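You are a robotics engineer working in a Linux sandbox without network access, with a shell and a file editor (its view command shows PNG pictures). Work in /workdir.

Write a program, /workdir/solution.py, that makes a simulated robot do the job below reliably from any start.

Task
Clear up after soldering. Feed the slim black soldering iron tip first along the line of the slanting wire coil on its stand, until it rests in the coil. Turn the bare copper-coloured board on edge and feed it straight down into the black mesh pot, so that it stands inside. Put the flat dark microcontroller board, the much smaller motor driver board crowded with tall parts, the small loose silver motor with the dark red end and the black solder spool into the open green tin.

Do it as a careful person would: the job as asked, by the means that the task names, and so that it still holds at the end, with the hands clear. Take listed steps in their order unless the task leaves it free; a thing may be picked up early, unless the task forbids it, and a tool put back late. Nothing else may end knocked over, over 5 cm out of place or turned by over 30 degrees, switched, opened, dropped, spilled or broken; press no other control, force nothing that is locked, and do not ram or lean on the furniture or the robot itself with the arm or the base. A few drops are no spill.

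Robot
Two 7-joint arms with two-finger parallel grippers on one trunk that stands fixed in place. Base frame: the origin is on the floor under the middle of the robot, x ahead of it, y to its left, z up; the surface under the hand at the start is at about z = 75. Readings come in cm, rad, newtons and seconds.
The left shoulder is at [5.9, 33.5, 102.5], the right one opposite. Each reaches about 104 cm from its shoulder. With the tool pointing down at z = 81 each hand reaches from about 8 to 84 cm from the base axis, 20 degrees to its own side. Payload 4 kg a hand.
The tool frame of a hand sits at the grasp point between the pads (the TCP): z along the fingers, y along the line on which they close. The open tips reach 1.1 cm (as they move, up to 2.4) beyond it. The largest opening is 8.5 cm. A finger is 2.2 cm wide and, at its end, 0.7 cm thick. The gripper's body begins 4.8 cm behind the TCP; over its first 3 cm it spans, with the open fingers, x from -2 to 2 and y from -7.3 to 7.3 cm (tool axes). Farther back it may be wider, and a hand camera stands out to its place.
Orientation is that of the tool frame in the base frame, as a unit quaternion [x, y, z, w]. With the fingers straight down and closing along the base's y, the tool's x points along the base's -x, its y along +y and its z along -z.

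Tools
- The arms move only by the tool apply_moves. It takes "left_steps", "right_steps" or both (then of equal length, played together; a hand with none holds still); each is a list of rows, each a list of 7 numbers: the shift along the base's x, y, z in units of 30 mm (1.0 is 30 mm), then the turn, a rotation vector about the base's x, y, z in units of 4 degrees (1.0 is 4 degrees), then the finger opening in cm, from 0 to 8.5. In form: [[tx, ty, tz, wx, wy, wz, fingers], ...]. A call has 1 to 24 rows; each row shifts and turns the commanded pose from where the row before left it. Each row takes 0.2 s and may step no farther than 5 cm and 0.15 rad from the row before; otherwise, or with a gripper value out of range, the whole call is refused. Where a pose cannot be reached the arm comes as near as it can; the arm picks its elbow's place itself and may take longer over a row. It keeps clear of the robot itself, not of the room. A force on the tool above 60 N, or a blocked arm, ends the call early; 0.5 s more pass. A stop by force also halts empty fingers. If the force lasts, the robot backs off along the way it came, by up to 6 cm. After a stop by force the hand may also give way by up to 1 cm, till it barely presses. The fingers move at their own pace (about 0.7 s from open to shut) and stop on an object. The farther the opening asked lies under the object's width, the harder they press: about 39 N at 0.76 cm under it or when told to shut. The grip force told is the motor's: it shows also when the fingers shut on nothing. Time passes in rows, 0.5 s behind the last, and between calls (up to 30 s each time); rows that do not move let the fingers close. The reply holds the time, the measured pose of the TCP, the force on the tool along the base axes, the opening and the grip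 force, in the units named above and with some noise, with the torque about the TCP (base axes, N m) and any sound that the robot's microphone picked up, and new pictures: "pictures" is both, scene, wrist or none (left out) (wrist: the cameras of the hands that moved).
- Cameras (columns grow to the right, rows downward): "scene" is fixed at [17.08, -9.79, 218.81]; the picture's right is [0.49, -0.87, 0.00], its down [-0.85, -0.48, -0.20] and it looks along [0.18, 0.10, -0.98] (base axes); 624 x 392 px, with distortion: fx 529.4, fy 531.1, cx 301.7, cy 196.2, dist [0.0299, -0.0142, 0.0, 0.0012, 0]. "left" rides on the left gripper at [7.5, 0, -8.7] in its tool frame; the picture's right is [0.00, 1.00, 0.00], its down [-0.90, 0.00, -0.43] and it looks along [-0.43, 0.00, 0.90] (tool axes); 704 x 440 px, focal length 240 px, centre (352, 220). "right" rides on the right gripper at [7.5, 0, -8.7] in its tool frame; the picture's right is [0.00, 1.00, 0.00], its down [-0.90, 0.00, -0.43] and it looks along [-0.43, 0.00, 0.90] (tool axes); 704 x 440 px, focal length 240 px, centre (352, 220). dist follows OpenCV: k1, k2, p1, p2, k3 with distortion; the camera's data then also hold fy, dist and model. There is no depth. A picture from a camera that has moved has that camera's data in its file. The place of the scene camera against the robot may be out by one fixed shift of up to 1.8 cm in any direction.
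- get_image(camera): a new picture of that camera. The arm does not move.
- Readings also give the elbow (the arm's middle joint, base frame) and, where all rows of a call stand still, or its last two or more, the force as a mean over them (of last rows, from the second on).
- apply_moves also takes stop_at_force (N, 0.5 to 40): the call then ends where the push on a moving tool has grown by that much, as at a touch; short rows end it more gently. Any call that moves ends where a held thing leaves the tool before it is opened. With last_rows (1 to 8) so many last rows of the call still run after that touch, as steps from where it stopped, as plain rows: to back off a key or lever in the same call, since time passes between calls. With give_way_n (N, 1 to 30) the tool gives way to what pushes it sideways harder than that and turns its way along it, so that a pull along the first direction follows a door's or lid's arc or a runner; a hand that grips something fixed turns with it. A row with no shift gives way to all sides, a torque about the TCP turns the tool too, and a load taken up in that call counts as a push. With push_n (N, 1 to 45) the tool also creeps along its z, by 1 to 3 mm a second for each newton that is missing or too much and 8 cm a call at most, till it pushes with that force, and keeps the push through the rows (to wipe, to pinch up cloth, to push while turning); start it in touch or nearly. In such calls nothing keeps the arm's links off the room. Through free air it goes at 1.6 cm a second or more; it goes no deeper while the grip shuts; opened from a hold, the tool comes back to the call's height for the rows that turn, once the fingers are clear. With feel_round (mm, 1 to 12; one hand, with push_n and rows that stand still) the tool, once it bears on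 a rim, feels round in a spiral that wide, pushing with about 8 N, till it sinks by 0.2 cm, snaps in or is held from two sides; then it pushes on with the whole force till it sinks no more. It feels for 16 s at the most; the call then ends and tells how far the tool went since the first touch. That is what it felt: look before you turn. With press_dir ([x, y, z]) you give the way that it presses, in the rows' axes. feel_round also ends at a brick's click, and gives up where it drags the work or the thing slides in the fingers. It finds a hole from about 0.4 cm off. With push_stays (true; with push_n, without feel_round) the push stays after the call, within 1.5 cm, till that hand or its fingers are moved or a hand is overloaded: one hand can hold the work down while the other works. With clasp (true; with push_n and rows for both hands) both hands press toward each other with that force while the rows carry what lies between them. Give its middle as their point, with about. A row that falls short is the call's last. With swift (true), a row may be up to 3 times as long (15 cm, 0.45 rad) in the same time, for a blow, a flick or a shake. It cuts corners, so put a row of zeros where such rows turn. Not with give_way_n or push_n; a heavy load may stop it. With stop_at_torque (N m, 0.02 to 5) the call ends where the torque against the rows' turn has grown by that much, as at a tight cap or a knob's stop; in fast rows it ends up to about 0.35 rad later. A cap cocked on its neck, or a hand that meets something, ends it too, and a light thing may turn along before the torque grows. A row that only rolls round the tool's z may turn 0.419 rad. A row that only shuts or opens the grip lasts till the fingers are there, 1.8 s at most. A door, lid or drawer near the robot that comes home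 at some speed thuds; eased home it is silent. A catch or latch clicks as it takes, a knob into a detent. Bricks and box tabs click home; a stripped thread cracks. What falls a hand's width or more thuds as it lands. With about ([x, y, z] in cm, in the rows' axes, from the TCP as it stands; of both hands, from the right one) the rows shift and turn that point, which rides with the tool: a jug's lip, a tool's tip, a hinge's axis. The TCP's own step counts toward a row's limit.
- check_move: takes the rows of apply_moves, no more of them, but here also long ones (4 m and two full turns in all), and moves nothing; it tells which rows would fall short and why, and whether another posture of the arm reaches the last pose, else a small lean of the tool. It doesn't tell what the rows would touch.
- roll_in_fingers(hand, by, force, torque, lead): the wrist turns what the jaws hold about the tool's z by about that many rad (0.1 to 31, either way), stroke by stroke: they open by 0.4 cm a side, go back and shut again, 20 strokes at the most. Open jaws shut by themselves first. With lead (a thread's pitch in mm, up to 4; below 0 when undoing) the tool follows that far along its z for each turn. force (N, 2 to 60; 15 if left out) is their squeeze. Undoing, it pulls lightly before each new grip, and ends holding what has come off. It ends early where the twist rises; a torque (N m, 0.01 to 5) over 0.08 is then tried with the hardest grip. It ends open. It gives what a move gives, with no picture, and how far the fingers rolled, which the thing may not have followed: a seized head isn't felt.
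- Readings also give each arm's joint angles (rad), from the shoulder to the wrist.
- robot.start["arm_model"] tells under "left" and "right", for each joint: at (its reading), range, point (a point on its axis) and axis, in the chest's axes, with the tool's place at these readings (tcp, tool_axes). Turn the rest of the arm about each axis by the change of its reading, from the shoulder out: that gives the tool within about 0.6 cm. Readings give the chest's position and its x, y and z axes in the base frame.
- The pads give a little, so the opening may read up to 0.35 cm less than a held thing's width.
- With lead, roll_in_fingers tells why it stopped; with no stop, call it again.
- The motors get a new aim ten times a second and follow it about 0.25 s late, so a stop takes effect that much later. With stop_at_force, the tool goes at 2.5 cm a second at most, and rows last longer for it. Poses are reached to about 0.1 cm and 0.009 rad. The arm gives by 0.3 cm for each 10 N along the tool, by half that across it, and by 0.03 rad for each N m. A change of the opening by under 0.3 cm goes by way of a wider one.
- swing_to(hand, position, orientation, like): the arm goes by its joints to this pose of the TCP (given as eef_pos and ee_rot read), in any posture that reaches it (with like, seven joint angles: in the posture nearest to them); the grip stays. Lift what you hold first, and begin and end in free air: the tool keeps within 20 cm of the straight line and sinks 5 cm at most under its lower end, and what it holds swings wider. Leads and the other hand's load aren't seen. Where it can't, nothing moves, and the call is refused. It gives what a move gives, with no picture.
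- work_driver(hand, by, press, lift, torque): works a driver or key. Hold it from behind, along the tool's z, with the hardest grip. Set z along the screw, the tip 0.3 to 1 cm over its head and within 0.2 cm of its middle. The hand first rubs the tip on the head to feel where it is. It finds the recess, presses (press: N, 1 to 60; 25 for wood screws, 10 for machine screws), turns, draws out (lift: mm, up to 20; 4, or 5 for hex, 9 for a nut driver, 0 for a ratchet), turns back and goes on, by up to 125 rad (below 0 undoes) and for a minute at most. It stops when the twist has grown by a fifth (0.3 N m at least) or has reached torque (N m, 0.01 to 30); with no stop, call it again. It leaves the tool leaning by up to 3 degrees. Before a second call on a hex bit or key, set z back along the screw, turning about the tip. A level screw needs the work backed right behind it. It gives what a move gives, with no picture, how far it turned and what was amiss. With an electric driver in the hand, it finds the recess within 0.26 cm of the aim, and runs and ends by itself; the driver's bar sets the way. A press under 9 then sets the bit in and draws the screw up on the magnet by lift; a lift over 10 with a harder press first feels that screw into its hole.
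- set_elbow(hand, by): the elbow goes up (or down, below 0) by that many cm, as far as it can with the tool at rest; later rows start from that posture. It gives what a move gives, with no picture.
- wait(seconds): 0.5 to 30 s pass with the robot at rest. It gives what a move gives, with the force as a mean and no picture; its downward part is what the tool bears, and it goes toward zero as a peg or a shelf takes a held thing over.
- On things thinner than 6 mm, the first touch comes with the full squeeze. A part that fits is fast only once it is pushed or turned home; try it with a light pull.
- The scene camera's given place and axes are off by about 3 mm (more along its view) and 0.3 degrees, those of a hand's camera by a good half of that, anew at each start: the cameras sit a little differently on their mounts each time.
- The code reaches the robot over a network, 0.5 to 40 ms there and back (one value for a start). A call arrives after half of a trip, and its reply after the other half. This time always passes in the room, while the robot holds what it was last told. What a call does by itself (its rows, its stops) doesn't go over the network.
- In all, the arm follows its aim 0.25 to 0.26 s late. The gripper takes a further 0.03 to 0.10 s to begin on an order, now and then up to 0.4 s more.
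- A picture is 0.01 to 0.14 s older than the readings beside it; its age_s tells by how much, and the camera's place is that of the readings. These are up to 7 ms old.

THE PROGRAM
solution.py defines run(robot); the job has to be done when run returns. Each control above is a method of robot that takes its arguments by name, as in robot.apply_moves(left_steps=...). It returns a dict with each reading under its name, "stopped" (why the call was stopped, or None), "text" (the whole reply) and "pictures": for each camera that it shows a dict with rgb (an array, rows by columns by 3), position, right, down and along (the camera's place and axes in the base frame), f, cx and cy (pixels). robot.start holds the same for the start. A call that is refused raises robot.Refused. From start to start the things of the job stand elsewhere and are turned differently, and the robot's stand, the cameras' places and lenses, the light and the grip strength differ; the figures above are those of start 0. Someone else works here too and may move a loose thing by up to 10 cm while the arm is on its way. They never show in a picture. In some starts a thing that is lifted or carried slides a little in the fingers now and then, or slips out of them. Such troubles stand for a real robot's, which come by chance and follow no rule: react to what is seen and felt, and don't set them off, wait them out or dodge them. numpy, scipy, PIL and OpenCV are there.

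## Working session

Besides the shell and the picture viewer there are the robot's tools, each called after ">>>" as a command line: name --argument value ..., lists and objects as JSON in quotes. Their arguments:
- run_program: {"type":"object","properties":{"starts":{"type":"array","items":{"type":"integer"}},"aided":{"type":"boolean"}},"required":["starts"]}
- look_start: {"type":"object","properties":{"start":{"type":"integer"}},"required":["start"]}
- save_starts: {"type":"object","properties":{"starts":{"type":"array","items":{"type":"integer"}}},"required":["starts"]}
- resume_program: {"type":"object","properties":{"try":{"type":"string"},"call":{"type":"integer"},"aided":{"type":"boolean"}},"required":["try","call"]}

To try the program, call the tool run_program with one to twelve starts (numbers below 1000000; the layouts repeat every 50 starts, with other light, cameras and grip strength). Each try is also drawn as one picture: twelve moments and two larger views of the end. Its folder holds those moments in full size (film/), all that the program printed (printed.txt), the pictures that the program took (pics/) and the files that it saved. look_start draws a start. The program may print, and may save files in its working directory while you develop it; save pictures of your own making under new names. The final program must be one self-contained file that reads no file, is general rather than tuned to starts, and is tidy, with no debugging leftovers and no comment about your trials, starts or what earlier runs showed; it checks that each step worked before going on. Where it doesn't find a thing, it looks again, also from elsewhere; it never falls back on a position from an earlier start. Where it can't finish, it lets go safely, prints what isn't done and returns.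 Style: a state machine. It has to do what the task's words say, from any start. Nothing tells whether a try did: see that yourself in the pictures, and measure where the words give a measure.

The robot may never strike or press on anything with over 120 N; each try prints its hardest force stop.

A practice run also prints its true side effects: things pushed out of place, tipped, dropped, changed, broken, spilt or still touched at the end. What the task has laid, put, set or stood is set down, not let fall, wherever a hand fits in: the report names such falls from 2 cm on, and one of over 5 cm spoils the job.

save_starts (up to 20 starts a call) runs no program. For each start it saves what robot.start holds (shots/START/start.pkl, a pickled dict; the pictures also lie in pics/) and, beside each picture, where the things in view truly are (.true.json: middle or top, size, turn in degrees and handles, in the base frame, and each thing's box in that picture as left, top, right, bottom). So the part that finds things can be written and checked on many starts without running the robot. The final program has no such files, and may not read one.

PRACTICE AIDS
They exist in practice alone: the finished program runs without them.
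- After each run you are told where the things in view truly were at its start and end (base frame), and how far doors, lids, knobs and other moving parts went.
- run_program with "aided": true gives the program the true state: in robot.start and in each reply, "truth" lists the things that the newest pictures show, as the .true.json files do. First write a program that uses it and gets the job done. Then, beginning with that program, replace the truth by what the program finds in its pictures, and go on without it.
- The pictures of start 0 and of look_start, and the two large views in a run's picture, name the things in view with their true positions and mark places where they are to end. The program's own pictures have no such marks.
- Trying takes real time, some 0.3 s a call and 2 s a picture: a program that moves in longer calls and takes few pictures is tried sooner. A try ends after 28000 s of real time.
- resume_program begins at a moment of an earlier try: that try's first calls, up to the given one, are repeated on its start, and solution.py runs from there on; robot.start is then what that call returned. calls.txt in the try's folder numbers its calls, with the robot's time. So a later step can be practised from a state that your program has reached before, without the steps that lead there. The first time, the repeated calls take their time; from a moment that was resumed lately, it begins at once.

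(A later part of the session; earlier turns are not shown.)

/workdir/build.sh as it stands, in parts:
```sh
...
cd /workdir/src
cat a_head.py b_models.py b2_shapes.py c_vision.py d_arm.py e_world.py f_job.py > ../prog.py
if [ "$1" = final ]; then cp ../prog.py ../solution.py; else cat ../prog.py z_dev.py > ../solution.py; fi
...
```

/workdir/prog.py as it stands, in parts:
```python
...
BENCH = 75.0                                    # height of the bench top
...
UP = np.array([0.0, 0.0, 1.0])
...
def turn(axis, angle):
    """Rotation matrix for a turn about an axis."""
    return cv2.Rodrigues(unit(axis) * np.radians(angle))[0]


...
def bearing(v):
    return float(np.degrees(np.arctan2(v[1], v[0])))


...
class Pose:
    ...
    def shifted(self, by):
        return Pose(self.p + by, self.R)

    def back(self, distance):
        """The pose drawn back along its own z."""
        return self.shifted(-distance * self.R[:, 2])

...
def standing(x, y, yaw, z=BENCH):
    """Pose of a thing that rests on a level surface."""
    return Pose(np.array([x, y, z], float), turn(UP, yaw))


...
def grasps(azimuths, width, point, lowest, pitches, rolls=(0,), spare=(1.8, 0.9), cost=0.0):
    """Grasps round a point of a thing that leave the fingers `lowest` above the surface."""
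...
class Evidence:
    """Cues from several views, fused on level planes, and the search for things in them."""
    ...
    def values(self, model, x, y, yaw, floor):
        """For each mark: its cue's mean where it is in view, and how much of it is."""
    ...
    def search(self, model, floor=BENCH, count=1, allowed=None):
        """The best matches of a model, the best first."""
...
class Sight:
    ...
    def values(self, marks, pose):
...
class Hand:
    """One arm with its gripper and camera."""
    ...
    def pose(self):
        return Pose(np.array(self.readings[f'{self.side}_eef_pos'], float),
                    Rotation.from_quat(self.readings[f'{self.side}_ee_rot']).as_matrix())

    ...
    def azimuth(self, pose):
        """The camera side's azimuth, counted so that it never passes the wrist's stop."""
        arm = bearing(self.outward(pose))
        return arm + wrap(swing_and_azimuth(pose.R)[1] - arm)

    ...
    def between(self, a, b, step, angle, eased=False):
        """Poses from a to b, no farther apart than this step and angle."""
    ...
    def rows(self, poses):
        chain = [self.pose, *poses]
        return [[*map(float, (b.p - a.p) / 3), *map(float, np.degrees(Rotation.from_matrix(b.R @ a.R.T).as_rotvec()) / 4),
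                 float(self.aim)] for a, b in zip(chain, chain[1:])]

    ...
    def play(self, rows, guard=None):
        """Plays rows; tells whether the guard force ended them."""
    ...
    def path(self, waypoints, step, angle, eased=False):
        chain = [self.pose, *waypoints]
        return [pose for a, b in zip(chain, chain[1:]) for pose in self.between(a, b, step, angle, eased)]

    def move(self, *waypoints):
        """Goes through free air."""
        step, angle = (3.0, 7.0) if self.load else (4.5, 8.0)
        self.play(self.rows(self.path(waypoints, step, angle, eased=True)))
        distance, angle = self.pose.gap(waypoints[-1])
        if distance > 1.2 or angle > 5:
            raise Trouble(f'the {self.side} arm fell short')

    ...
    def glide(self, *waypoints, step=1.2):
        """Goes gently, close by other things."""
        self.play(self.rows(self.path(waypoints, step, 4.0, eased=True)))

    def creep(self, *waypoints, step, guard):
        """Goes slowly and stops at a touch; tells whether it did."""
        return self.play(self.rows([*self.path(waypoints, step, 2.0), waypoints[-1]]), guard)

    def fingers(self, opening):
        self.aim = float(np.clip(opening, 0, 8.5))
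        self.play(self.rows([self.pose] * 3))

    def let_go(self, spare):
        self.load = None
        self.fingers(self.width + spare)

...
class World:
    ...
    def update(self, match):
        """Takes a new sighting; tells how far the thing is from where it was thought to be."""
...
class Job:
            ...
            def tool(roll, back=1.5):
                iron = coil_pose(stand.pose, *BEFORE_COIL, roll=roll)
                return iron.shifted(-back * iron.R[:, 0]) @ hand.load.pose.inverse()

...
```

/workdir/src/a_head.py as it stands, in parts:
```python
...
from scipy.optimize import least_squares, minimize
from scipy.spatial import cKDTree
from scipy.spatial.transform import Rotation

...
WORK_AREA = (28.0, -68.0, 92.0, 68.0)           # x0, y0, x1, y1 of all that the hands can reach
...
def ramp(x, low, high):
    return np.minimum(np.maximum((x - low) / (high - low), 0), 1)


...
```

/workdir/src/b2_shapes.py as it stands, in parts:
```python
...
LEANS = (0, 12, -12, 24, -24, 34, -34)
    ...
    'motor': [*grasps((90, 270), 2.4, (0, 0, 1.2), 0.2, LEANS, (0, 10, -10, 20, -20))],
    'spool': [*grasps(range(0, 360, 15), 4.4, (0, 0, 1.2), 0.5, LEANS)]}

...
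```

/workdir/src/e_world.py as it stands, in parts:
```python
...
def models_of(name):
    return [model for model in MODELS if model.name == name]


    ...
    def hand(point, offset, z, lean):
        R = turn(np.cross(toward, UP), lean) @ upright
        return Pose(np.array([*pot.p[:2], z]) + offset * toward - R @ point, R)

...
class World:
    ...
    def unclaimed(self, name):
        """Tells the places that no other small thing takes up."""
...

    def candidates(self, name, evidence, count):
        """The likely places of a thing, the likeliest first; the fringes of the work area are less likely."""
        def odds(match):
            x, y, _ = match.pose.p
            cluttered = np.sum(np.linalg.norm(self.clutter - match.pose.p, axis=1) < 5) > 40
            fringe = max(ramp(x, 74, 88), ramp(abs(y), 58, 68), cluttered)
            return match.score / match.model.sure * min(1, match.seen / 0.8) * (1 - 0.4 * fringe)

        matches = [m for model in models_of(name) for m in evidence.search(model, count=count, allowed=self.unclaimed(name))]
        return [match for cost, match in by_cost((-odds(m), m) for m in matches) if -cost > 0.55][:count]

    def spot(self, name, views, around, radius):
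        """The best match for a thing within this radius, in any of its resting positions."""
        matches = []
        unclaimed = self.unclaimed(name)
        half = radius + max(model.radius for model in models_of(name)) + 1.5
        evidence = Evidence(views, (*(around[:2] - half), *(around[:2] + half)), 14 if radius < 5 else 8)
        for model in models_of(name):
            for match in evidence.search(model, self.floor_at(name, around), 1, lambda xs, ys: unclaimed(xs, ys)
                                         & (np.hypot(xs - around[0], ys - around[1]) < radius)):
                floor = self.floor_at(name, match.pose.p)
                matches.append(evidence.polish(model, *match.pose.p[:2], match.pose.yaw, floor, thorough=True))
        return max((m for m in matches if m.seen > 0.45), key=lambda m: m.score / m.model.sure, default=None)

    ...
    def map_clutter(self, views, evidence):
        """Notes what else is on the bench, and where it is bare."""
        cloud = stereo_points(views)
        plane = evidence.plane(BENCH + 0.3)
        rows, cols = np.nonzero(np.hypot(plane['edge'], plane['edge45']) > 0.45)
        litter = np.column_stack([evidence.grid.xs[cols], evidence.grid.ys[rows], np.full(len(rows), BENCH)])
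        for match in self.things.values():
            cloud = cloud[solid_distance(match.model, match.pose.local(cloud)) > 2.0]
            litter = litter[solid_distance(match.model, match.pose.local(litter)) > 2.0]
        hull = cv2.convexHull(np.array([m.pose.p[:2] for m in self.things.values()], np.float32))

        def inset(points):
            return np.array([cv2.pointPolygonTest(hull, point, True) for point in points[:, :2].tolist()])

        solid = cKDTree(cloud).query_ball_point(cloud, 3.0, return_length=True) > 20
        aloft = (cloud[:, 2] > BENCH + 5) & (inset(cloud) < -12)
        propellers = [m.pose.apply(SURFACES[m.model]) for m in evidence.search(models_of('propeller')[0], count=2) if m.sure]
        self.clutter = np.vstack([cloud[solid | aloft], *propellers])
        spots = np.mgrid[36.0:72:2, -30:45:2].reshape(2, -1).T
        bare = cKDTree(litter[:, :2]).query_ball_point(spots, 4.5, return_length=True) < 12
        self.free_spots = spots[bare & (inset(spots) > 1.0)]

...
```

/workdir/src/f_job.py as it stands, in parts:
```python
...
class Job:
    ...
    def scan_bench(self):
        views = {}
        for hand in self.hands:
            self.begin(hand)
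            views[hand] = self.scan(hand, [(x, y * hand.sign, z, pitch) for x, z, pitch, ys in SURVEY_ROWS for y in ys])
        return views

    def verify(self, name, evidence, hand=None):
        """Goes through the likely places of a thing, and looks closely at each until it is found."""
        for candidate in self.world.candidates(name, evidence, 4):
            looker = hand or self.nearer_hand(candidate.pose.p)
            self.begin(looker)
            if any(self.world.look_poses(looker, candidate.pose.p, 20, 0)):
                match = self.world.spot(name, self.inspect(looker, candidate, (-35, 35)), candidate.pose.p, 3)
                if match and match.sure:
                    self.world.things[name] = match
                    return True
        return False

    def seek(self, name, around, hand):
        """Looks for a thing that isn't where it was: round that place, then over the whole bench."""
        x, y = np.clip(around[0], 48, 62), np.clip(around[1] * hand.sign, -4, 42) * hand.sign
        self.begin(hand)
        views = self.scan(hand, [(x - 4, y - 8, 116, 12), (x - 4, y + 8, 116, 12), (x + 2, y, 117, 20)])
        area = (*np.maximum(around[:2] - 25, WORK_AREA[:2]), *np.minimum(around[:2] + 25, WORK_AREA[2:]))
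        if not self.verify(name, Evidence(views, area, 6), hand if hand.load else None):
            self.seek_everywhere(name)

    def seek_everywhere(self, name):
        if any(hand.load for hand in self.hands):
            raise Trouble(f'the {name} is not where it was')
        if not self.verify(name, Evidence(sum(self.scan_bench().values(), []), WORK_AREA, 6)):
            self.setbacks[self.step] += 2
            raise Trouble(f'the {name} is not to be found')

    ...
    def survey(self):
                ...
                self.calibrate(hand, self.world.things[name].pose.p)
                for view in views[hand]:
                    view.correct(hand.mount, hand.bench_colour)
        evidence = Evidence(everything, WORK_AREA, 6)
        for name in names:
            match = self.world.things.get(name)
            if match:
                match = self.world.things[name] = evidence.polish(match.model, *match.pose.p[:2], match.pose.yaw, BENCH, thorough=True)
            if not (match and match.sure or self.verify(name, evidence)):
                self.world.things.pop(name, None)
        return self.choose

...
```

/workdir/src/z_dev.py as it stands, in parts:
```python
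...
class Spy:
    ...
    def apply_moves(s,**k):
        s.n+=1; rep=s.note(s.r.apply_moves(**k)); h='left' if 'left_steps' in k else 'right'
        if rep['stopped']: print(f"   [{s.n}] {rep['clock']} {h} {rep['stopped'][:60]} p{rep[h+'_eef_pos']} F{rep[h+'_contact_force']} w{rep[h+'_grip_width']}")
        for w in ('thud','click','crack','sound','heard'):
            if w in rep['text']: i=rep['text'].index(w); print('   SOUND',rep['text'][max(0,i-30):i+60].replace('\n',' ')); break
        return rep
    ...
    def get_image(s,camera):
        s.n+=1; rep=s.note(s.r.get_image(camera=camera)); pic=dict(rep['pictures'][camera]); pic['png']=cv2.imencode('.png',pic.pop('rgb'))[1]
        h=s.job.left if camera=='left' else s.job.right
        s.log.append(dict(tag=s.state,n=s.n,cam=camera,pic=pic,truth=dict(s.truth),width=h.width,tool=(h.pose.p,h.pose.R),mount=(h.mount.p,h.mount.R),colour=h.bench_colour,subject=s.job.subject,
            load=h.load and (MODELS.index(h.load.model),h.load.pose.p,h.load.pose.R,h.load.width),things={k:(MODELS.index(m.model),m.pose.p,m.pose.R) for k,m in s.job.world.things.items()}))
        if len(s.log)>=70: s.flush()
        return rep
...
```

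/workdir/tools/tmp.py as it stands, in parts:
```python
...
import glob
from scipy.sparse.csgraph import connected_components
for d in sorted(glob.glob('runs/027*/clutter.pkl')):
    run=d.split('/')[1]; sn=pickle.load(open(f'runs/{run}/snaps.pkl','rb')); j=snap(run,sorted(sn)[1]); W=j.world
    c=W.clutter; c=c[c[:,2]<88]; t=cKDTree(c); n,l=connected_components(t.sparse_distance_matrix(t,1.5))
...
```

```bash
cd /workdir; cat dev/stress.py; cat tools/show.sh tools/pp.py tools/zoom.py tools/snap.py tools/ed.py; ls runs/030_start32 runs/026_start5 runs/030_start32/pics | head -60
```

```text
TR={'driver':'motor driver board','spool':'solder spool','motor':'small brushed motor','tin':'battery tin','controller':'microcontroller board'}
def run(robot):
    h=Hand(robot,'left',dict(robot.start)); r=Hand(robot,'right',h.readings); rng=np.random.default_rng(1); T={}
    out=open('trace.txt','w')
    def say(*a): print(*a,file=out,flush=True)
    def truth(n):
        for x in robot.get_image(camera='left').get('truth') or []:
            if 'centre' in x: T[x['name']]=x
        return T[TR[n]]
    for x in robot.start['truth']:
        if 'centre' in x: T[x['name']]=x
    r.move(r.home)
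    mv=h.move
    def move(*w):
        try: mv(*w)
        except Trouble:
            say('SHORT',h.pose.gap(w[-1]),w[-1].p,h.readings['text'][:900]); mv(w[-1])
    h.move=move
    n='driver'; stuck=0
    for k in range(36):
        t=T[TR[n]]
        if t.get('tilt',0)>15 or t['centre'][2]<70: say('odd',t); h.move(Pose(np.array([t['centre'][0]-4,t['centre'][1],88]),pointing_down(0))); robot.get_image(camera='left'); break
        P=standing(*t['centre'][:2],t['yaw']); roll=(10,-10,0)[k%3]; lowest=0.25; off=(0.6,-0.6)[k%2]
        gs=[g for g in grasps((0,180),2.4,(off+rng.normal(0,0.1),rng.normal(0,0.1),1.3),lowest,(rng.choice([0,12]),),(roll,),spare=(1.8,))]
        g=min(gs,key=lambda g:abs(h.azimuth(P@g.tool)+20)); tool=P@g.tool@Pose(np.zeros(3),turn(UP,rng.normal(0,3)))
        h.aim=g.opening; h.move(tool.back(5),tool.back(0.5)); h.glide(tool); h.fingers(1.1); w0=h.width; tool=h.pose
        h.glide(tool.shifted(6.3*UP),step=1.0)
        home=np.array([50,-5,0]) if 0 else P.p
        R=turn(UP,rng.uniform(-70,40)-h.azimuth(tool)); goal=Pose(P.p+R@(tool.p-P.p),R@tool.R)
        h.move(goal.shifted(6.3*UP+[0,5,0]),goal.shifted(6.3*UP)); t=truth(n); w1=h.width
        o=f"{k} off {off} roll {roll} az {bearing(g.tool.R[:,0]):.0f} w {w0} {w1} tilt {t.get('tilt')} z {t['centre'][2]}"
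        if w1<1.5: say(o,'SLIP'); h.fingers(4); truth(n); continue
        if not h.creep(goal.shifted(UP),step=0.5,guard=2.5): h.creep(goal.shifted(-0.6*UP),step=0.15,guard=2.0)
        o+=f' w {h.width}'; h.let_go(0.6); low=h.pose
        def free():
            h.glide(low.back(3)); t=truth(n)
            if t['centre'][2]<77.5: return True
            h.glide(low)
        if free(): say(o); continue
        stuck+=1; say(o,'STUCK',T[TR[n]])
        def wide(): h.fingers(4.0)
        def press(): h.creep(low.shifted(-0.6*UP),step=0.1,guard=5)
        def again(): h.fingers(1.6); h.fingers(3.2)
        def wag(): h.glide(low@Pose(np.zeros(3),turn([0,1,0],8)),low@Pose(np.zeros(3),turn([0,1,0],-8)),low)
        for f in (wide,press,wag,again):
            f()
            if free(): say('   freed by',f.__name__); break
        else: say('   still stuck'); break
    print('stuck',stuck,'of',k+1)
#!/bin/bash
# condensed log: drops repeated check lines
awk '/check (left|right) hand would/{c++; if(c<=1) print substr($0,1,150); next} {if(c>1) print "      (+" c-1 " checks)"; c=0; print substr($0,1,170)}' runs/$1/printed.txt | sed -e 's/stopped in row [0-9]* ([a-z]* hand): the force on the tool changed */STOP /'
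# python3 -m tools.pp RUN:n RUN:n ... : pictures of the log, by call number
import sys,glob,pickle,cv2,numpy as np
from tools.mont import mont,save
def entry(run,n):
    for f in sorted(glob.glob(f'/workdir/runs/{run}/log*.pkl')):
        L=pickle.load(open(f,'rb'))
        if L and L[-1]['n']>=n:
            s=[x for x in L if x['n']>=n][0]; s['pic']['rgb']=cv2.imdecode(s['pic']['png'],1); return s
if __name__=='__main__':
    ims=[]
    for a in sys.argv[1:]:
        r,ns=a.split(':')
        for n in ns.split(','):
            s=entry(r,int(n)); im=(np.clip(s['pic']['rgb']/255.,0,1)**0.6*255).astype(np.uint8)[:,:,::-1].copy(); cv2.putText(im,f"{r} {s['n']} {s['tag']}",(4,14),0,0.5,(0,255,255)); ims.append(im)
    while len(ims)%2: ims.append(ims[0]*0)
    cv2.imwrite('/workdir/v/pp.png',np.vstack([np.hstack(ims[i:i+2]) for i in range(0,len(ims),2)]))
# python3 -m tools.zoom NAME HALF RUN:n,n ... : close crops round a thing's true place
from tools.eye import *
from tools.pp import entry
name,half=sys.argv[1],float(sys.argv[2]); ims=[]
for a in sys.argv[3:]:
    r,ns=a.split(':')
    for n in ns.split(','):
        s=entry(r,int(n)); v=View(s['pic'],Pose(*s['mount']),s['colour'],s['width']); t=s['truth'][TR[name]]; c=np.array(t['centre'])
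        u=v.project(c); k=240/v.pose.local(c)[2]*half; M=np.array([[170/k,0,170-u[0]*170/k],[0,170/k,170-u[1]*170/k]])
        im=cv2.warpAffine((np.clip(s['pic']['rgb']/255.,0,1)**0.6*255).astype(np.uint8)[:,:,::-1],M,(340,340),flags=cv2.INTER_CUBIC)
        cv2.putText(im,f"{s['n']} {t['centre']} {t['yaw']} {t.get('tilt')}",(2,12),0,0.42,(0,255,255)); ims.append(im)
while len(ims)%4: ims.append(ims[0]*0)
cv2.imwrite('v/zoom.png',np.vstack([np.hstack(ims[i:i+4]) for i in range(0,len(ims),4)]))
from tools.eye import *
import solution as S
from tools.plan import Fake,put,desc
def snap(run,call):
    sn=pickle.load(open(f'runs/{run}/snaps.pkl','rb')); k=max(c for c in sn if c<=call); j=S.Job(Fake()); S.restore(j,sn[k][1]); return j
def topview(j,extra=None):
    im=np.full((900,700,3),30,np.uint8); px=lambda p:(int(350-p[1]*5),int(900-(p[0]-20)*5*2)) 
    px=lambda p:(int(350-p[1]*5.4),int(500-(p[0]-20)*5.4))
    im=im[:500]
    c=j.world.clutter
    for p in c[np.argsort(c[:,2])]: cv2.circle(im,px(p),1,[int(v) for v in cv2.applyColorMap(np.uint8([[np.clip((p[2]-75)*10,0,255)]]),cv2.COLORMAP_JET)[0,0]],-1)
    for m in j.world.things.values():
        for p in m.pose.apply(S.SURFACES[m.model]): cv2.circle(im,px(p),0,(255,255,255),-1)
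    for p in j.world.free_spots: cv2.circle(im,px(p),0,(0,160,0),-1)
    return im
if __name__=='__main__':
    ims=[topview(snap(*[a.split(':')[0],int(a.split(':')[1])])) for a in sys.argv[1:]]
    cv2.imwrite('v/top.png',mont(ims,2))

def sub(path, old, new):
    path='/workdir/src/'+path
    s=open(path).read(); assert s.count(old)==1, (path, old[:60], s.count(old)); open(path,'w').write(s.replace(old,new))
def between(path, a, b, new):
    path='/workdir/src/'+path
    s=open(path).read(); assert s.count(a)==1,(path,a,s.count(a)); i=s.index(a); j=s.index(b,i+1) if b else len(s); open(path,'w').write(s[:i]+new+s[j:])
runs/026_start5:
calls.txt
clutter.pkl
film
film.png
log00.pkl
log01.pkl
log02.pkl
log03.pkl
log04.pkl
log05.pkl
log06.pkl
pics
printed.txt
snaps.pkl
solution.py

runs/030_start32:
calls.txt
film
film.png
pics
printed.txt
solution.py
trace.txt

runs/030_start32/pics:
000_left.json
000_left.png
000_right.json
000_right.png
000_scene.json
000_scene.png
013_left.json
013_left.png
019_left.json
019_left.png
027_left.json
027_left.png
033_left.json
033_left.png
041_left.json
041_left.png
043_left.json
043_left.png
045_left.json
045_left.png
```

```bash
cd /workdir; cat runs/030_start32/trace.txt; python3 - <<'E'
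import cv2,numpy as np
ims=[cv2.imread(f'runs/030_start32/pics/{n}_left.png') for n in ('041','043','045','033')]
ims=[(np.clip(i/255.,0,1)**0.6*255).astype(np.uint8) for i in ims]
cv2.imwrite('v/pp.png',np.vstack([np.hstack(ims[:2]),np.hstack(ims[2:])]))
E
cat tools/eye.py | head -60
```

```text
0 off 0.6 roll 10 az 0 w 2.02 2.02 tilt 9 z 82.8 w 2.02
1 off -0.6 roll -10 az 0 w 2.05 2.05 tilt 10 z 82.8 w 2.02
2 off 0.6 roll 0 az 0 w 2.07 1.09 tilt 90 z 76.2 SLIP
odd {'name': 'motor driver board', 'centre': [46.9, 6.2, 76.2], 'size': [4.4, 2.4, 2.7], 'yaw': 50.0, 'tilt': 90, 'foot_top_z': [75.0, 77.4]}
import numpy as np,time,sys,os,pickle
from tools.dat import *
from prog import *
TR={'tin':'battery tin','board':'copper perfboard','pot':'pen pot','stand':'iron stand','iron':'cordless soldering iron','controller':'microcontroller board','driver':'motor driver board','motor':'small brushed motor','spool':'solder spool'}
def tpose(T,n):
    t=T[TR[n]]; return t['centre'][0],t['centre'][1],t['yaw']+(90 if n=='iron' else 0)
def err(m,T):
    x,y,a=tpose(T,m.model.name); return np.hypot(m.pose.p[0]-x,m.pose.p[1]-y),(wrap(m.pose.yaw-a,m.model.period) if m.model.period else 0)
I=Pose(np.zeros(3))
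np.set_printoptions(precision=2,suppress=True,linewidth=200)
def load_in(s): return s['load'] and Load(MODELS[s['load'][0]],Pose(*s['load'][1:3]),s['load'][3])
def view(s,L):
    last=[x for x in L if x['cam']==s['cam']][-1]
    return View(s['pic'],Pose(*last['mount']),last['colour'],s['width'],load_in(s))
_log=log
def log(run):
    L=_log(run)
    if 'mount' not in L[0]:
        for cam in ('left','right'):
            M=[s for s in L if s['cam']==cam]
            for s in M: s['width']=float(np.clip(s['rd'][cam+'_grip_width'],0,8.5)); s['load']=None; s['mount']=(np.zeros(3),np.eye(3))
            col=bench_colour([View(s['pic'],I,np.full(3,40.),s['width']) for s in M if s['tag']=='survey'])
            for s in M: s['colour']=col
    return L
```

View /workdir/v/pp.png

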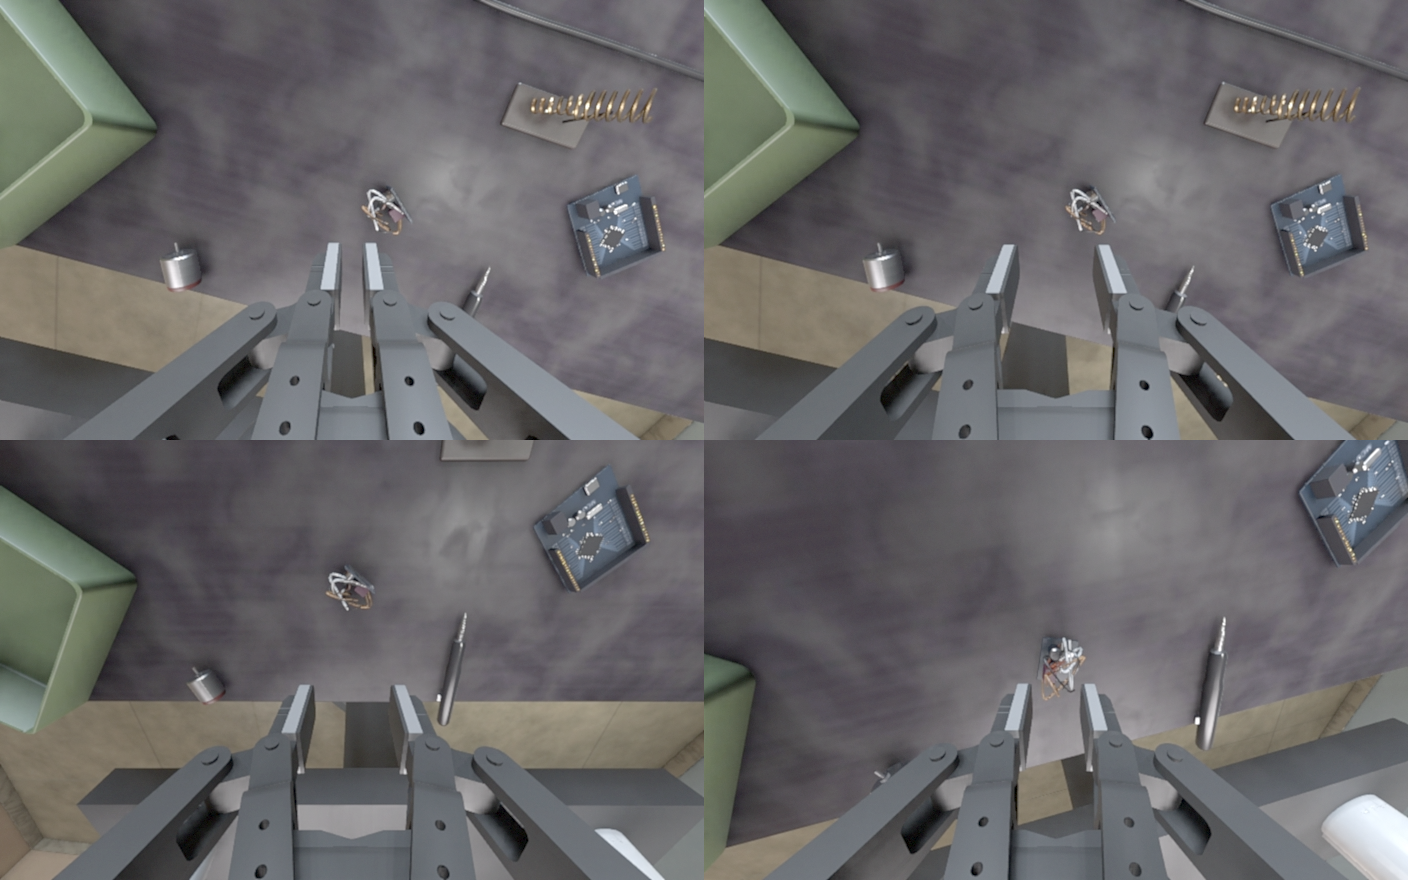

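```bash
cd /workdir; python3 - <<'E'
from tools.ed import *
sub('a_head.py','from scipy.spatial import cKDTree\n','from scipy.sparse.csgraph import connected_components\nfrom scipy.spatial import cKDTree\n')
sub('e_world.py',"""        solid = cKDTree(cloud).query_ball_point(cloud, 3.0, return_length=True) > 20
""","""        tree = cKDTree(cloud)
        bodies = connected_components(tree.sparse_distance_matrix(tree, 1.5))[1]
        solid = (tree.query_ball_point(cloud, 3.0, return_length=True) > 20) & (np.bincount(bodies)[bodies] > 120)
""")
between('e_world.py','    def candidates(self','    def spot(self','''    def candidates(self, name, evidence, count):
        """The likely places of a thing, the likeliest first; clutter and the fringes of the work area are less likely."""
        def odds(match):
            return match.score / match.model.sure * min(1, match.seen / 0.8)

        def doubt(match):
            x, y, _ = match.pose.p
            cluttered = np.sum(np.linalg.norm(self.clutter - match.pose.p, axis=1) < 5) > 40
            return 0.4 * max(ramp(x, 74, 88), ramp(abs(y), 58, 68), cluttered)

        matches = [m for model in models_of(name) for m in evidence.search(model, count=count, allowed=self.unclaimed(name))]
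        return sorted((m for m in matches if odds(m) > 0.5), key=lambda m: -odds(m) * (1 - doubt(m)))[:count]

''')
sub('f_job.py','''    def verify(self, name, evidence, hand=None):
        """Goes through the likely places of a thing, and looks closely at each until it is found."""
        for candidate in self.world.candidates(name, evidence, 4):
''','''    def verify(self, name, candidates, hand=None):
        """Goes through the likely places of a thing, and looks closely at each until it is found."""
        for candidate in candidates:
''')
sub('f_job.py',"self.verify(name, Evidence(views, area, 6), hand if hand.load else None)","self.verify(name, self.world.candidates(name, Evidence(views, area, 6), 4), hand if hand.load else None)")
sub('f_job.py',"""        if not self.verify(name, Evidence(sum(self.scan_bench().values(), []), WORK_AREA, 6)):
""","""        evidence = Evidence(sum(self.scan_bench().values(), []), WORK_AREA, 6)
        if not self.verify(name, self.world.candidates(name, evidence, 4)):
""")
sub('f_job.py',"""            if not (match and match.sure or self.verify(name, evidence)):
                self.world.things.pop(name, None)
""","""                if match.sure or self.verify(name, [match]):
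                    continue
            if not self.verify(name, self.world.candidates(name, evidence, 4)):
                self.world.things.pop(name, None)
""")
sub('b2_shapes.py',"(0, 0, 1.2), 0.5, LEANS)]}","(0, 0, 1.2), 0.25, LEANS)]}")
E
./build.sh; grep -n "driver" runs/027_start*/printed.txt | grep -i "fingers\|HELD" | head; tools/show.sh 027_start80 | head -120
```

```text
runs/027_start57/printed.txt:127:   [380] HELD driver off [ 0.21  0.02 -0.01] 0.0 w 4.24 z 81.4
runs/027_start57/printed.txt:135:   [407] HELD driver off [ 0.12 -0.15 -0.1 ] 2.9 w 2.05 z 81.1
runs/027_start57/printed.txt:138:   [414] HELD driver off [ 0.09 -0.04  0.15] 7.6 w 2.05 z 76.6
runs/027_start58/printed.txt:95:   [296] HELD driver off [-0.01  0.06  0.  ] 0.9 w 2.07 z 81.3
runs/027_start72/printed.txt:172:   [598] HELD driver off [-0.08 -0.01 -0.02] 1.9 w 2.06 z 81.3
runs/027_start72/printed.txt:175:   [603] HELD driver off [-0.06 -0.03 -0.07] 6.7 w 1.98 z 76.3
runs/027_start72/printed.txt:183:driver: the driver left the fingers
runs/027_start80/printed.txt:79:   [270] HELD driver off [0.06 0.1  0.02] -0.0 w 1.94 z 81.2
runs/027_start84/printed.txt:146:   [474] HELD driver off [ 0.09 -0.15 -0.12] 9.0 w 2.08 z 81.3
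runs/027_start87/printed.txt:88:   [289] HELD driver off [-0.48 -0.1  -0.05] 6.9 w 2.02 z 81.2
[0] survey survey/None t=0.0 cpu=0
   survey tin#0 0.83 seen 1.00 [46.83 21.74 75.  ] 174 err [0.43 0.14] -0.1
   survey pot#2 0.59 seen 1.00 [ 51.75 -14.62  75.  ] 1 err [-0.05  0.08] -0.0
   survey stand#3 0.69 seen 1.00 [62.   -2.98 75.  ] -90 err [-0.    0.02] -0.0
   survey board#1 0.88 seen 1.00 [51.1   1.66 75.  ] 170 err [-0.    0.06] -0.1
   survey iron#4 0.41 seen 1.00 [43.62 -3.75 75.  ] 1 err [-0.18  0.05] 0.9
   survey motor#7 0.68 seen 1.00 [46.23 35.02 75.  ] 135 err [0.13 0.12] -0.6
   survey spool#8 0.79 seen 1.00 [55.83 57.3  75.  ] -0 err [0.13 0.  ] -0.2
   survey controller#5 0.45 seen 1.00 [47.98 10.06 75.  ] -88 err [-0.02  0.06] 1.8
   survey driver#6 0.55 seen 1.00 [65.72  6.14 75.  ] -89 err [0.12 0.14] 0.3
   clutter 3533 spots 168
   mount right [-0.04 -0.14  0.12] [ 0.02 -0.13  0.86]
   mount left [-0.1  -0.03  0.09] [-0.08  0.15 -0.18]
[98] take_iron iron/iron t=135.5 cpu=87
   [107] spot r2.5 v3 stand#3 0.81 seen 0.99 [62.05 -2.93 75.  ] -90 err [0.05 0.07] -0.0
   [110] spot r2.5 v1 iron#4 0.73 seen 0.97 [43.72 -3.7  75.  ] 0 err [-0.08  0.1 ] 0.3
   [113] spot r2.5 v1 iron#4 0.75 seen 0.97 [43.76 -3.71 75.  ] 0 err [-0.04  0.09] 0.1
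   [121] fingers left -0.10 w1.16 g29.6 F[-0.1, 0.1, 0.3] p[42.59 -3.65 77.77] z[ 0.18  0.   -0.98] az0
   [122] HELD iron off [-0.02  0.05  0.07] 0.1 w 1.16 z 77.9
[122] aim_iron iron/iron t=182.5 cpu=91
   [127] shift coil [-0.02  0.86] 0.66
[127] feed_iron iron/iron t=192.3 cpu=91
   TRUTH iron stand [62.1, -2.8, 78.2] -> [62.0, -2.2, 78.2] -89.0 0
   [129] 200.7 left STOP p[62.09, -5.09, 85.4] F[0.8, 0.1, 1.4] w1.16
   [131] 207.3 left STOP p[61.94, -2.89, 83.4] F[-0.4, 0.6, 0.8] w1.16
[131] leave_iron iron/iron t=207.3 cpu=91
   [132] fingers left 2.36 w2.33 g0.0 F[0.1, -0.1, 0.3] p[61.93 -2.89 83.4 ] z[-0.   -0.68 -0.74] az90
   [137] spot r12 v1 stand#3 0.78 seen 0.97 [62.   -2.07 75.  ] -90 err [0.1  0.13] 0.0
   [137] shift handle [0.15 0.2 ] 0.93
[137] take_board board/board t=217.9 cpu=92
   [140] spot r2.5 v1 board#1 0.99 seen 0.97 [51.15  1.57 75.  ] 170 err [ 0.05 -0.03] 0.2
   [143] spot r2.5 v1 board#1 0.99 seen 0.97 [51.16  1.6  75.  ] 170 err [0.06 0.  ] 0.3
   [149] 233.3 left STOP p[51.05, 1.18, 77.21] F[-1.2, -0.1, 0.2] w5.77
   [150] fingers left 3.70 w4.96 g29.8 F[0.7, 1.1, 2.8] p[51.11  1.21 77.36] z[-0.06 -0.34 -0.94] az-100
   [151] HELD board off [ 0.04 -0.02  0.03] -0.0 w 4.96 z 77.8
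[151] hand_over board/board t=236.2 cpu=92
   [164] fingers right 0.00 w0.15 g23.1 F[0.2, -1.0, 0.3] p[62.02 10.68 84.38] z[-0.    0.76 -0.65] az1
   [165] HELD board off [-0.05 -0.06 -0.09] -0.3 w 0.15 z 81.4
   [165] fingers left 6.46 w6.54 g0.1 F[0.0, -0.4, -0.3] p[62.05 15.19 83.52] z[ 0.   -0.87 -0.5 ] az-90
[166] feed_board board/board t=258.7 cpu=94
   [172] spot r2.5 v1 pot#2 0.65 seen 0.80 [ 51.84 -14.69  75.  ] 3 err [0.04 0.01] 0.1
   [179] 283.8 right stopped in row 19 (right hand): the force on the tool change p[51.67, -15.08, 83.05] F[-1.4, 1.0, 0.4] w0.15
   [180] fingers right 0.79 w0.83 g0.0 F[-0.9, -0.9, 0.3] p[ 51.67 -15.08  83.05] z[ 0.   -0.08 -1.  ] az-0
   TRUTH copper perfboard [51.8, -15.3, 78.7] -> [51.8, -16.2, 78.7] 180.0 81
   TRUTH copper perfboard [51.8, -16.2, 78.7] -> [51.8, -16.5, 78.6] 179.0 77
[183] check_board board/board t=291.4 cpu=95
   [192] spot r2.5 v3 pot#2 0.61 seen 0.99 [ 51.8  -14.61  75.  ] 3 err [0.   0.09] 0.2
   [192] lean 16.593432228764662
[192] take_part controller/controller t=300.4 cpu=97
   [197] spot r2.5 v1 controller#5 0.61 seen 0.97 [47.93  9.96 75.  ] -90 err [-0.07 -0.04] 0.3
   [200] spot r2.5 v1 controller#5 0.55 seen 0.97 [47.97 10.03 75.  ] -89 err [-0.03  0.03] 0.8
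   [206] fingers left 5.60 w6.9 g29.9 F[1.0, -0.6, -0.2] p[48.04 10.34 77.04] z[ 0.   -0.21 -0.98] az-90
   [207] HELD controller off [-0.01  0.03  0.03] -0.0 w 6.9 z 81.3
[207] place_part controller/controller t=324.2 cpu=99
   [210] in_place tin True
   [213] 334.2 left STOP p[49.33, 20.91, 77.44] F[0.3, -0.1, 1.3] w6.9
   [214] fingers left 7.50 w7.47 g0.1 F[0.3, 0.3, -1.2] p[49.33 20.91 77.45] z[ 0.13 -0.16 -0.98] az-51
[215] check_part controller/controller t=338.1 cpu=100
   [218] spot r2.5 v1 tin#0 0.88 seen 0.96 [46.57 21.75 75.  ] 174 err [0.17 0.15] 0.0
   [218] spot r3.5 v1 controller#5 0.42 seen 0.97 [49.63 20.61 75.4 ] -51 err [ 0.13 -0.09] -0.1
[218] take_part spool/spool t=339.4 cpu=101
   [222] spot r2.5 v1 spool#8 0.71 seen 0.87 [55.71 57.36 75.  ] 5 err [0.01 0.06] 0.4
   [225] spot r2.5 v1 spool#8 0.44 seen 0.80 [54.77 59.59 75.  ] -1 err [-0.93  2.29] -0.3
   [225] spot r14 v1 spool#8 0.46 seen 0.81 [54.79 59.61 75.  ] -2 err [-0.91  2.31] -0.1
   [233] spot r2.5 v2 spool#8 0.92 seen 0.99 [55.78 57.32 75.  ] 1 err [0.08 0.02] 0.3
   [242] fingers left 3.10 w4.21 g29.7 F[-0.3, -1.4, 0.6] p[55.35 57.92 77.94] z[ 0.22 -0.34 -0.91] az123
   [243] HELD spool off [-0.06  0.05 -0.02] 0.0 w 4.21 z 81.4
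[243] place_part spool/spool t=392.0 cpu=109
   [247] in_place tin True
   [252] 409.6 left STOP p[41.48, 22.23, 78.35] F[-1.8, 0.9, 0.4] w4.21
   [253] fingers left 4.81 w4.85 g0.1 F[-1.1, 0.2, -0.6] p[41.56 22.27 78.36] z[-0.4   0.04 -0.92] az-6
[254] check_part spool/spool t=413.7 cpu=110
   [257] spot r2.5 v1 tin#0 0.86 seen 0.93 [46.31 21.46 75.  ] 174 err [-0.09 -0.14] 0.2
   [257] spot r3.5 v1 spool#8 0.63 seen 0.97 [40.88 22.36 75.4 ] -13 err [0.08 0.06] 0.3
[257] take_part driver/driver t=415.4 cpu=111
   [260] spot r2.5 v1 driver#6 0.77 seen 0.97 [65.66  6.1  75.  ] -84 err [0.06 0.1 ] 5.5
   [263] spot r2.5 v1 driver#6 0.79 seen 0.97 [65.63  6.15 75.  ] -85 err [0.03 0.15] 4.2
   [269] fingers left 1.10 w1.94 g30.0 F[-0.3, 0.2, 3.6] p[65.67  6.54 78.01] z[ 0.02 -0.21 -0.98] az-85
   [270] HELD driver off [0.06 0.1  0.02] -0.0 w 1.94 z 81.2
[270] place_part driver/driver t=435.3 cpu=113
   [273] in_place tin True
   [275] 444.8 left STOP p[44.02, 18.27, 78.43] F[-0.1, 0.5, 0.2] w1.94
   [276] fingers left 2.54 w2.52 g0.0 F[-0.1, -0.5, 0.0] p[44.02 18.29 78.43] z[-0.01 -0.21 -0.98] az-96
[277] check_part driver/driver t=448.9 cpu=113
   [280] spot r2.5 v1 tin#0 0.86 seen 0.97 [46.77 21.7  75.  ] 174 err [0.37 0.1 ] 0.0
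   [280] spot r3.5 v1 driver#6 0.52 seen 0.97 [43.89 17.9  75.4 ] -107 err [ 0.09 -0.  ] -1.7
[280] take_part motor/motor t=450.2 cpu=115
   [284] spot r2.5 v1 motor#7 0.71 seen 0.97 [46.14 34.98 75.  ] 134 err [0.04 0.08] -1.5
   [287] spot r2.5 v1 motor#7 0.59 seen 0.96 [46.27 35.09 75.  ] 133 err [0.17 0.19] -2.9
   [294] fingers left 1.10 w2.39 g29.7 F[-0.2, 0.0, -0.4] p[46.27 35.11 77.56] z[ 0.01  0.   -1.  ] az43
   [295] HELD motor off [-0.23  0.    0.04] -0.2 w 2.39 z 81.3
[295] place_part motor/motor t=472.5 cpu=116
   [299] in_place tin True
   [302] 486.5 left STOP p[45.84, 25.59, 77.95] F[0.5, 0.3, -0.5] w2.39
   TRUTH small brushed motor [45.8, 25.9, 76.6] -> [45.4, 25.9, 76.5] -6.0 22
   [303] fingers left 2.99 w3.04 g0.0 F[-1.2, 0.4, 0.6] p[45.85 25.59 77.95] z[-0.01 -0.   -1.  ] az-96
[304] check_part motor/motor t=490.6 cpu=117
   [307] spot r2.5 v1 tin#0 0.83 seen 0.97 [46.78 21.69 75.  ] 174 err [0.38 0.09] 0.1
   [307] spot r3.5 v1 motor#7 0.46 seen 0.97 [45.71 25.73 75.4 ] -19 err [ 0.31 -0.17] -13.1
   [307] covered True
[307] review motor/motor t=491.7 cpu=118
   [310] spot r2.5 v1 tin#0 0.83 seen 0.97 [46.72 21.39 75.  ] 174 err [ 0.32 -0.21] -0.1
   [310] spot r3.5 v1 controller#5 0.41 seen 0.97 [49.58 20.65 75.4 ] -51 err [ 0.08 -0.05] -0.0
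   [310] spot r3.5 v1 spool#8 0.65 seen 0.97 [40.88 22.29 75.4 ] 0 err [ 0.08 -0.01] 0.1
   [310] spot r3.5 v1 driver#6 0.49 seen 0.97 [43.9  17.94 75.4 ] -105 err [0.1  0.04] 0.0
   [310] spot r3.5 v1 motor#7 0.45 seen 0.97 [45.39 25.87 75.4 ] 2 err [-0.01 -0.03] 7.7
   [310] covered True
   [313] spot r12 v1 stand#3 0.77 seen 0.97 [61.99 -2.08 75.  ] -89 err [0.09 0.12] 0.6
   [313] shift handle [ 0.04 -0.12] 0.92
[313] finish motor/motor t=500.5 cpu=121
All done.
END copper perfboard [51.8, -16.5, 78.6] 179.0 77
END cordless soldering iron [61.9, -3.9, 81.1] 15.0 38
setbacks {} done 6 
```

```bash
cd /workdir; cat > dev/stress.py <<'E'
def run(robot):
    h=Hand(robot,'left',dict(robot.start)); r=Hand(robot,'right',h.readings); rng=np.random.default_rng(int(abs(h.pose.p[0]*1000+h.pose.p[1]*77))); T={}
    out=open('trace.txt','w'); N='motor driver board'
    def say(*a): print(*a,file=out,flush=True)
    def truth():
        for x in robot.get_image(camera='left').get('truth') or []:
            if 'centre' in x: T[x['name']]=x
        return T[N]
    for x in robot.start['truth']:
        if 'centre' in x: T[x['name']]=x
    r.move(r.home); stuck=[]; home=np.array([60,12,BENCH])
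    for k in range(140):
        t=T[N]
        if t.get('tilt',0)>15 or t['centre'][2]<70: say('odd',t); break
        P=standing(*t['centre'][:2],t['yaw']); v='0+-L'[k%4]; off={'+':0.6,'-':-0.6}.get(v,0); roll=0 if v=='L' else rng.choice([0,0,10,-10]); pitch=rng.choice([0,0,12,-12])
        w=4.4 if v=='L' else 2.4
        gs=list(grasps((90,270) if v=='L' else (0,180),w,(off+rng.normal(0,0.12),rng.normal(0,0.12),1.3),0.25,(pitch,),(roll,),spare=(1.8,)))
        g=min(gs,key=lambda g:abs(h.azimuth(P@g.tool)+20)); tool=P@g.tool@Pose(np.zeros(3),turn(UP,rng.normal(0,4)))
        h.aim=g.opening
        if k==0: h.move(tool.back(12))
        h.play(h.rows([*h.path([tool.back(5),tool.back(0.5)],4,8,True),tool.back(0.2),tool,tool])); h.fingers(w-1.3); w0=h.width; tool=h.pose
        R=turn(UP,rng.uniform(-80,40)-h.azimuth(tool)); goal=Pose(home+R@(tool.p-P.p),R@tool.R)
        h.play(h.rows(h.path([tool.shifted(3*UP),goal.shifted(3*UP),goal.shifted(0.6*UP)],2,7,True)))
        o=f"{k} {v} roll {roll} pitch {pitch} az {bearing(g.tool.R[:,0]):.0f} w {w0} {h.width}"
        if h.width<w-0.9: say(o,'SLIP'); h.fingers(5); h.glide(h.pose.back(4)); truth(); continue
        h.creep(goal.shifted(-0.6*UP),step=0.15,guard=2.0); h.let_go(0.6); low=h.pose
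        def free():
            h.glide(low.back(4),step=1.5); t=truth()
            if t['centre'][2]<77.5: return True
            h.glide(low)
        if free(): say(o,'moved',np.round(np.linalg.norm(T[N]['centre'][:2]-home[:2]),1),T[N].get('tilt')); continue
        stuck.append(v); say(o,'STUCK',T[N])
        def wide(): h.fingers(w+2)
        def twist(): h.glide(low@Pose(np.zeros(3),turn(UP,25)),low@Pose(np.zeros(3),turn(UP,-25)),low)
        def rock(): h.glide(low.back(.5)@Pose(np.zeros(3),turn([1,0,0],20)),low.back(.5)@Pose(np.zeros(3),turn([1,0,0],-20)),low)
        def pitchy(): h.glide(low.back(.4)@Pose(np.zeros(3),turn([0,1,0],22)),low.back(.4)@Pose(np.zeros(3),turn([0,1,0],-22)),low)
        def jerk():
            h.readings.update(robot.apply_moves(left_steps=[[0,0,3,0,0,0,h.aim],[0,0,0,0,0,0,h.aim]],swift=True))
        def bat():
            for _ in range(2): h.aim=0; h.play(h.rows([h.pose]*3)); h.fingers(8)
            h.fingers(w+1)
        for f in (wide,twist,rock,pitchy,bat,jerk):
            f()
            if free(): say('   freed by',f.__name__,T[N]); break
        else: say('   still stuck'); break
    print('stuck',stuck,'of',k+1)
E
cat prog.py dev/stress.py > solution.py
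```

```text
(no output)
```

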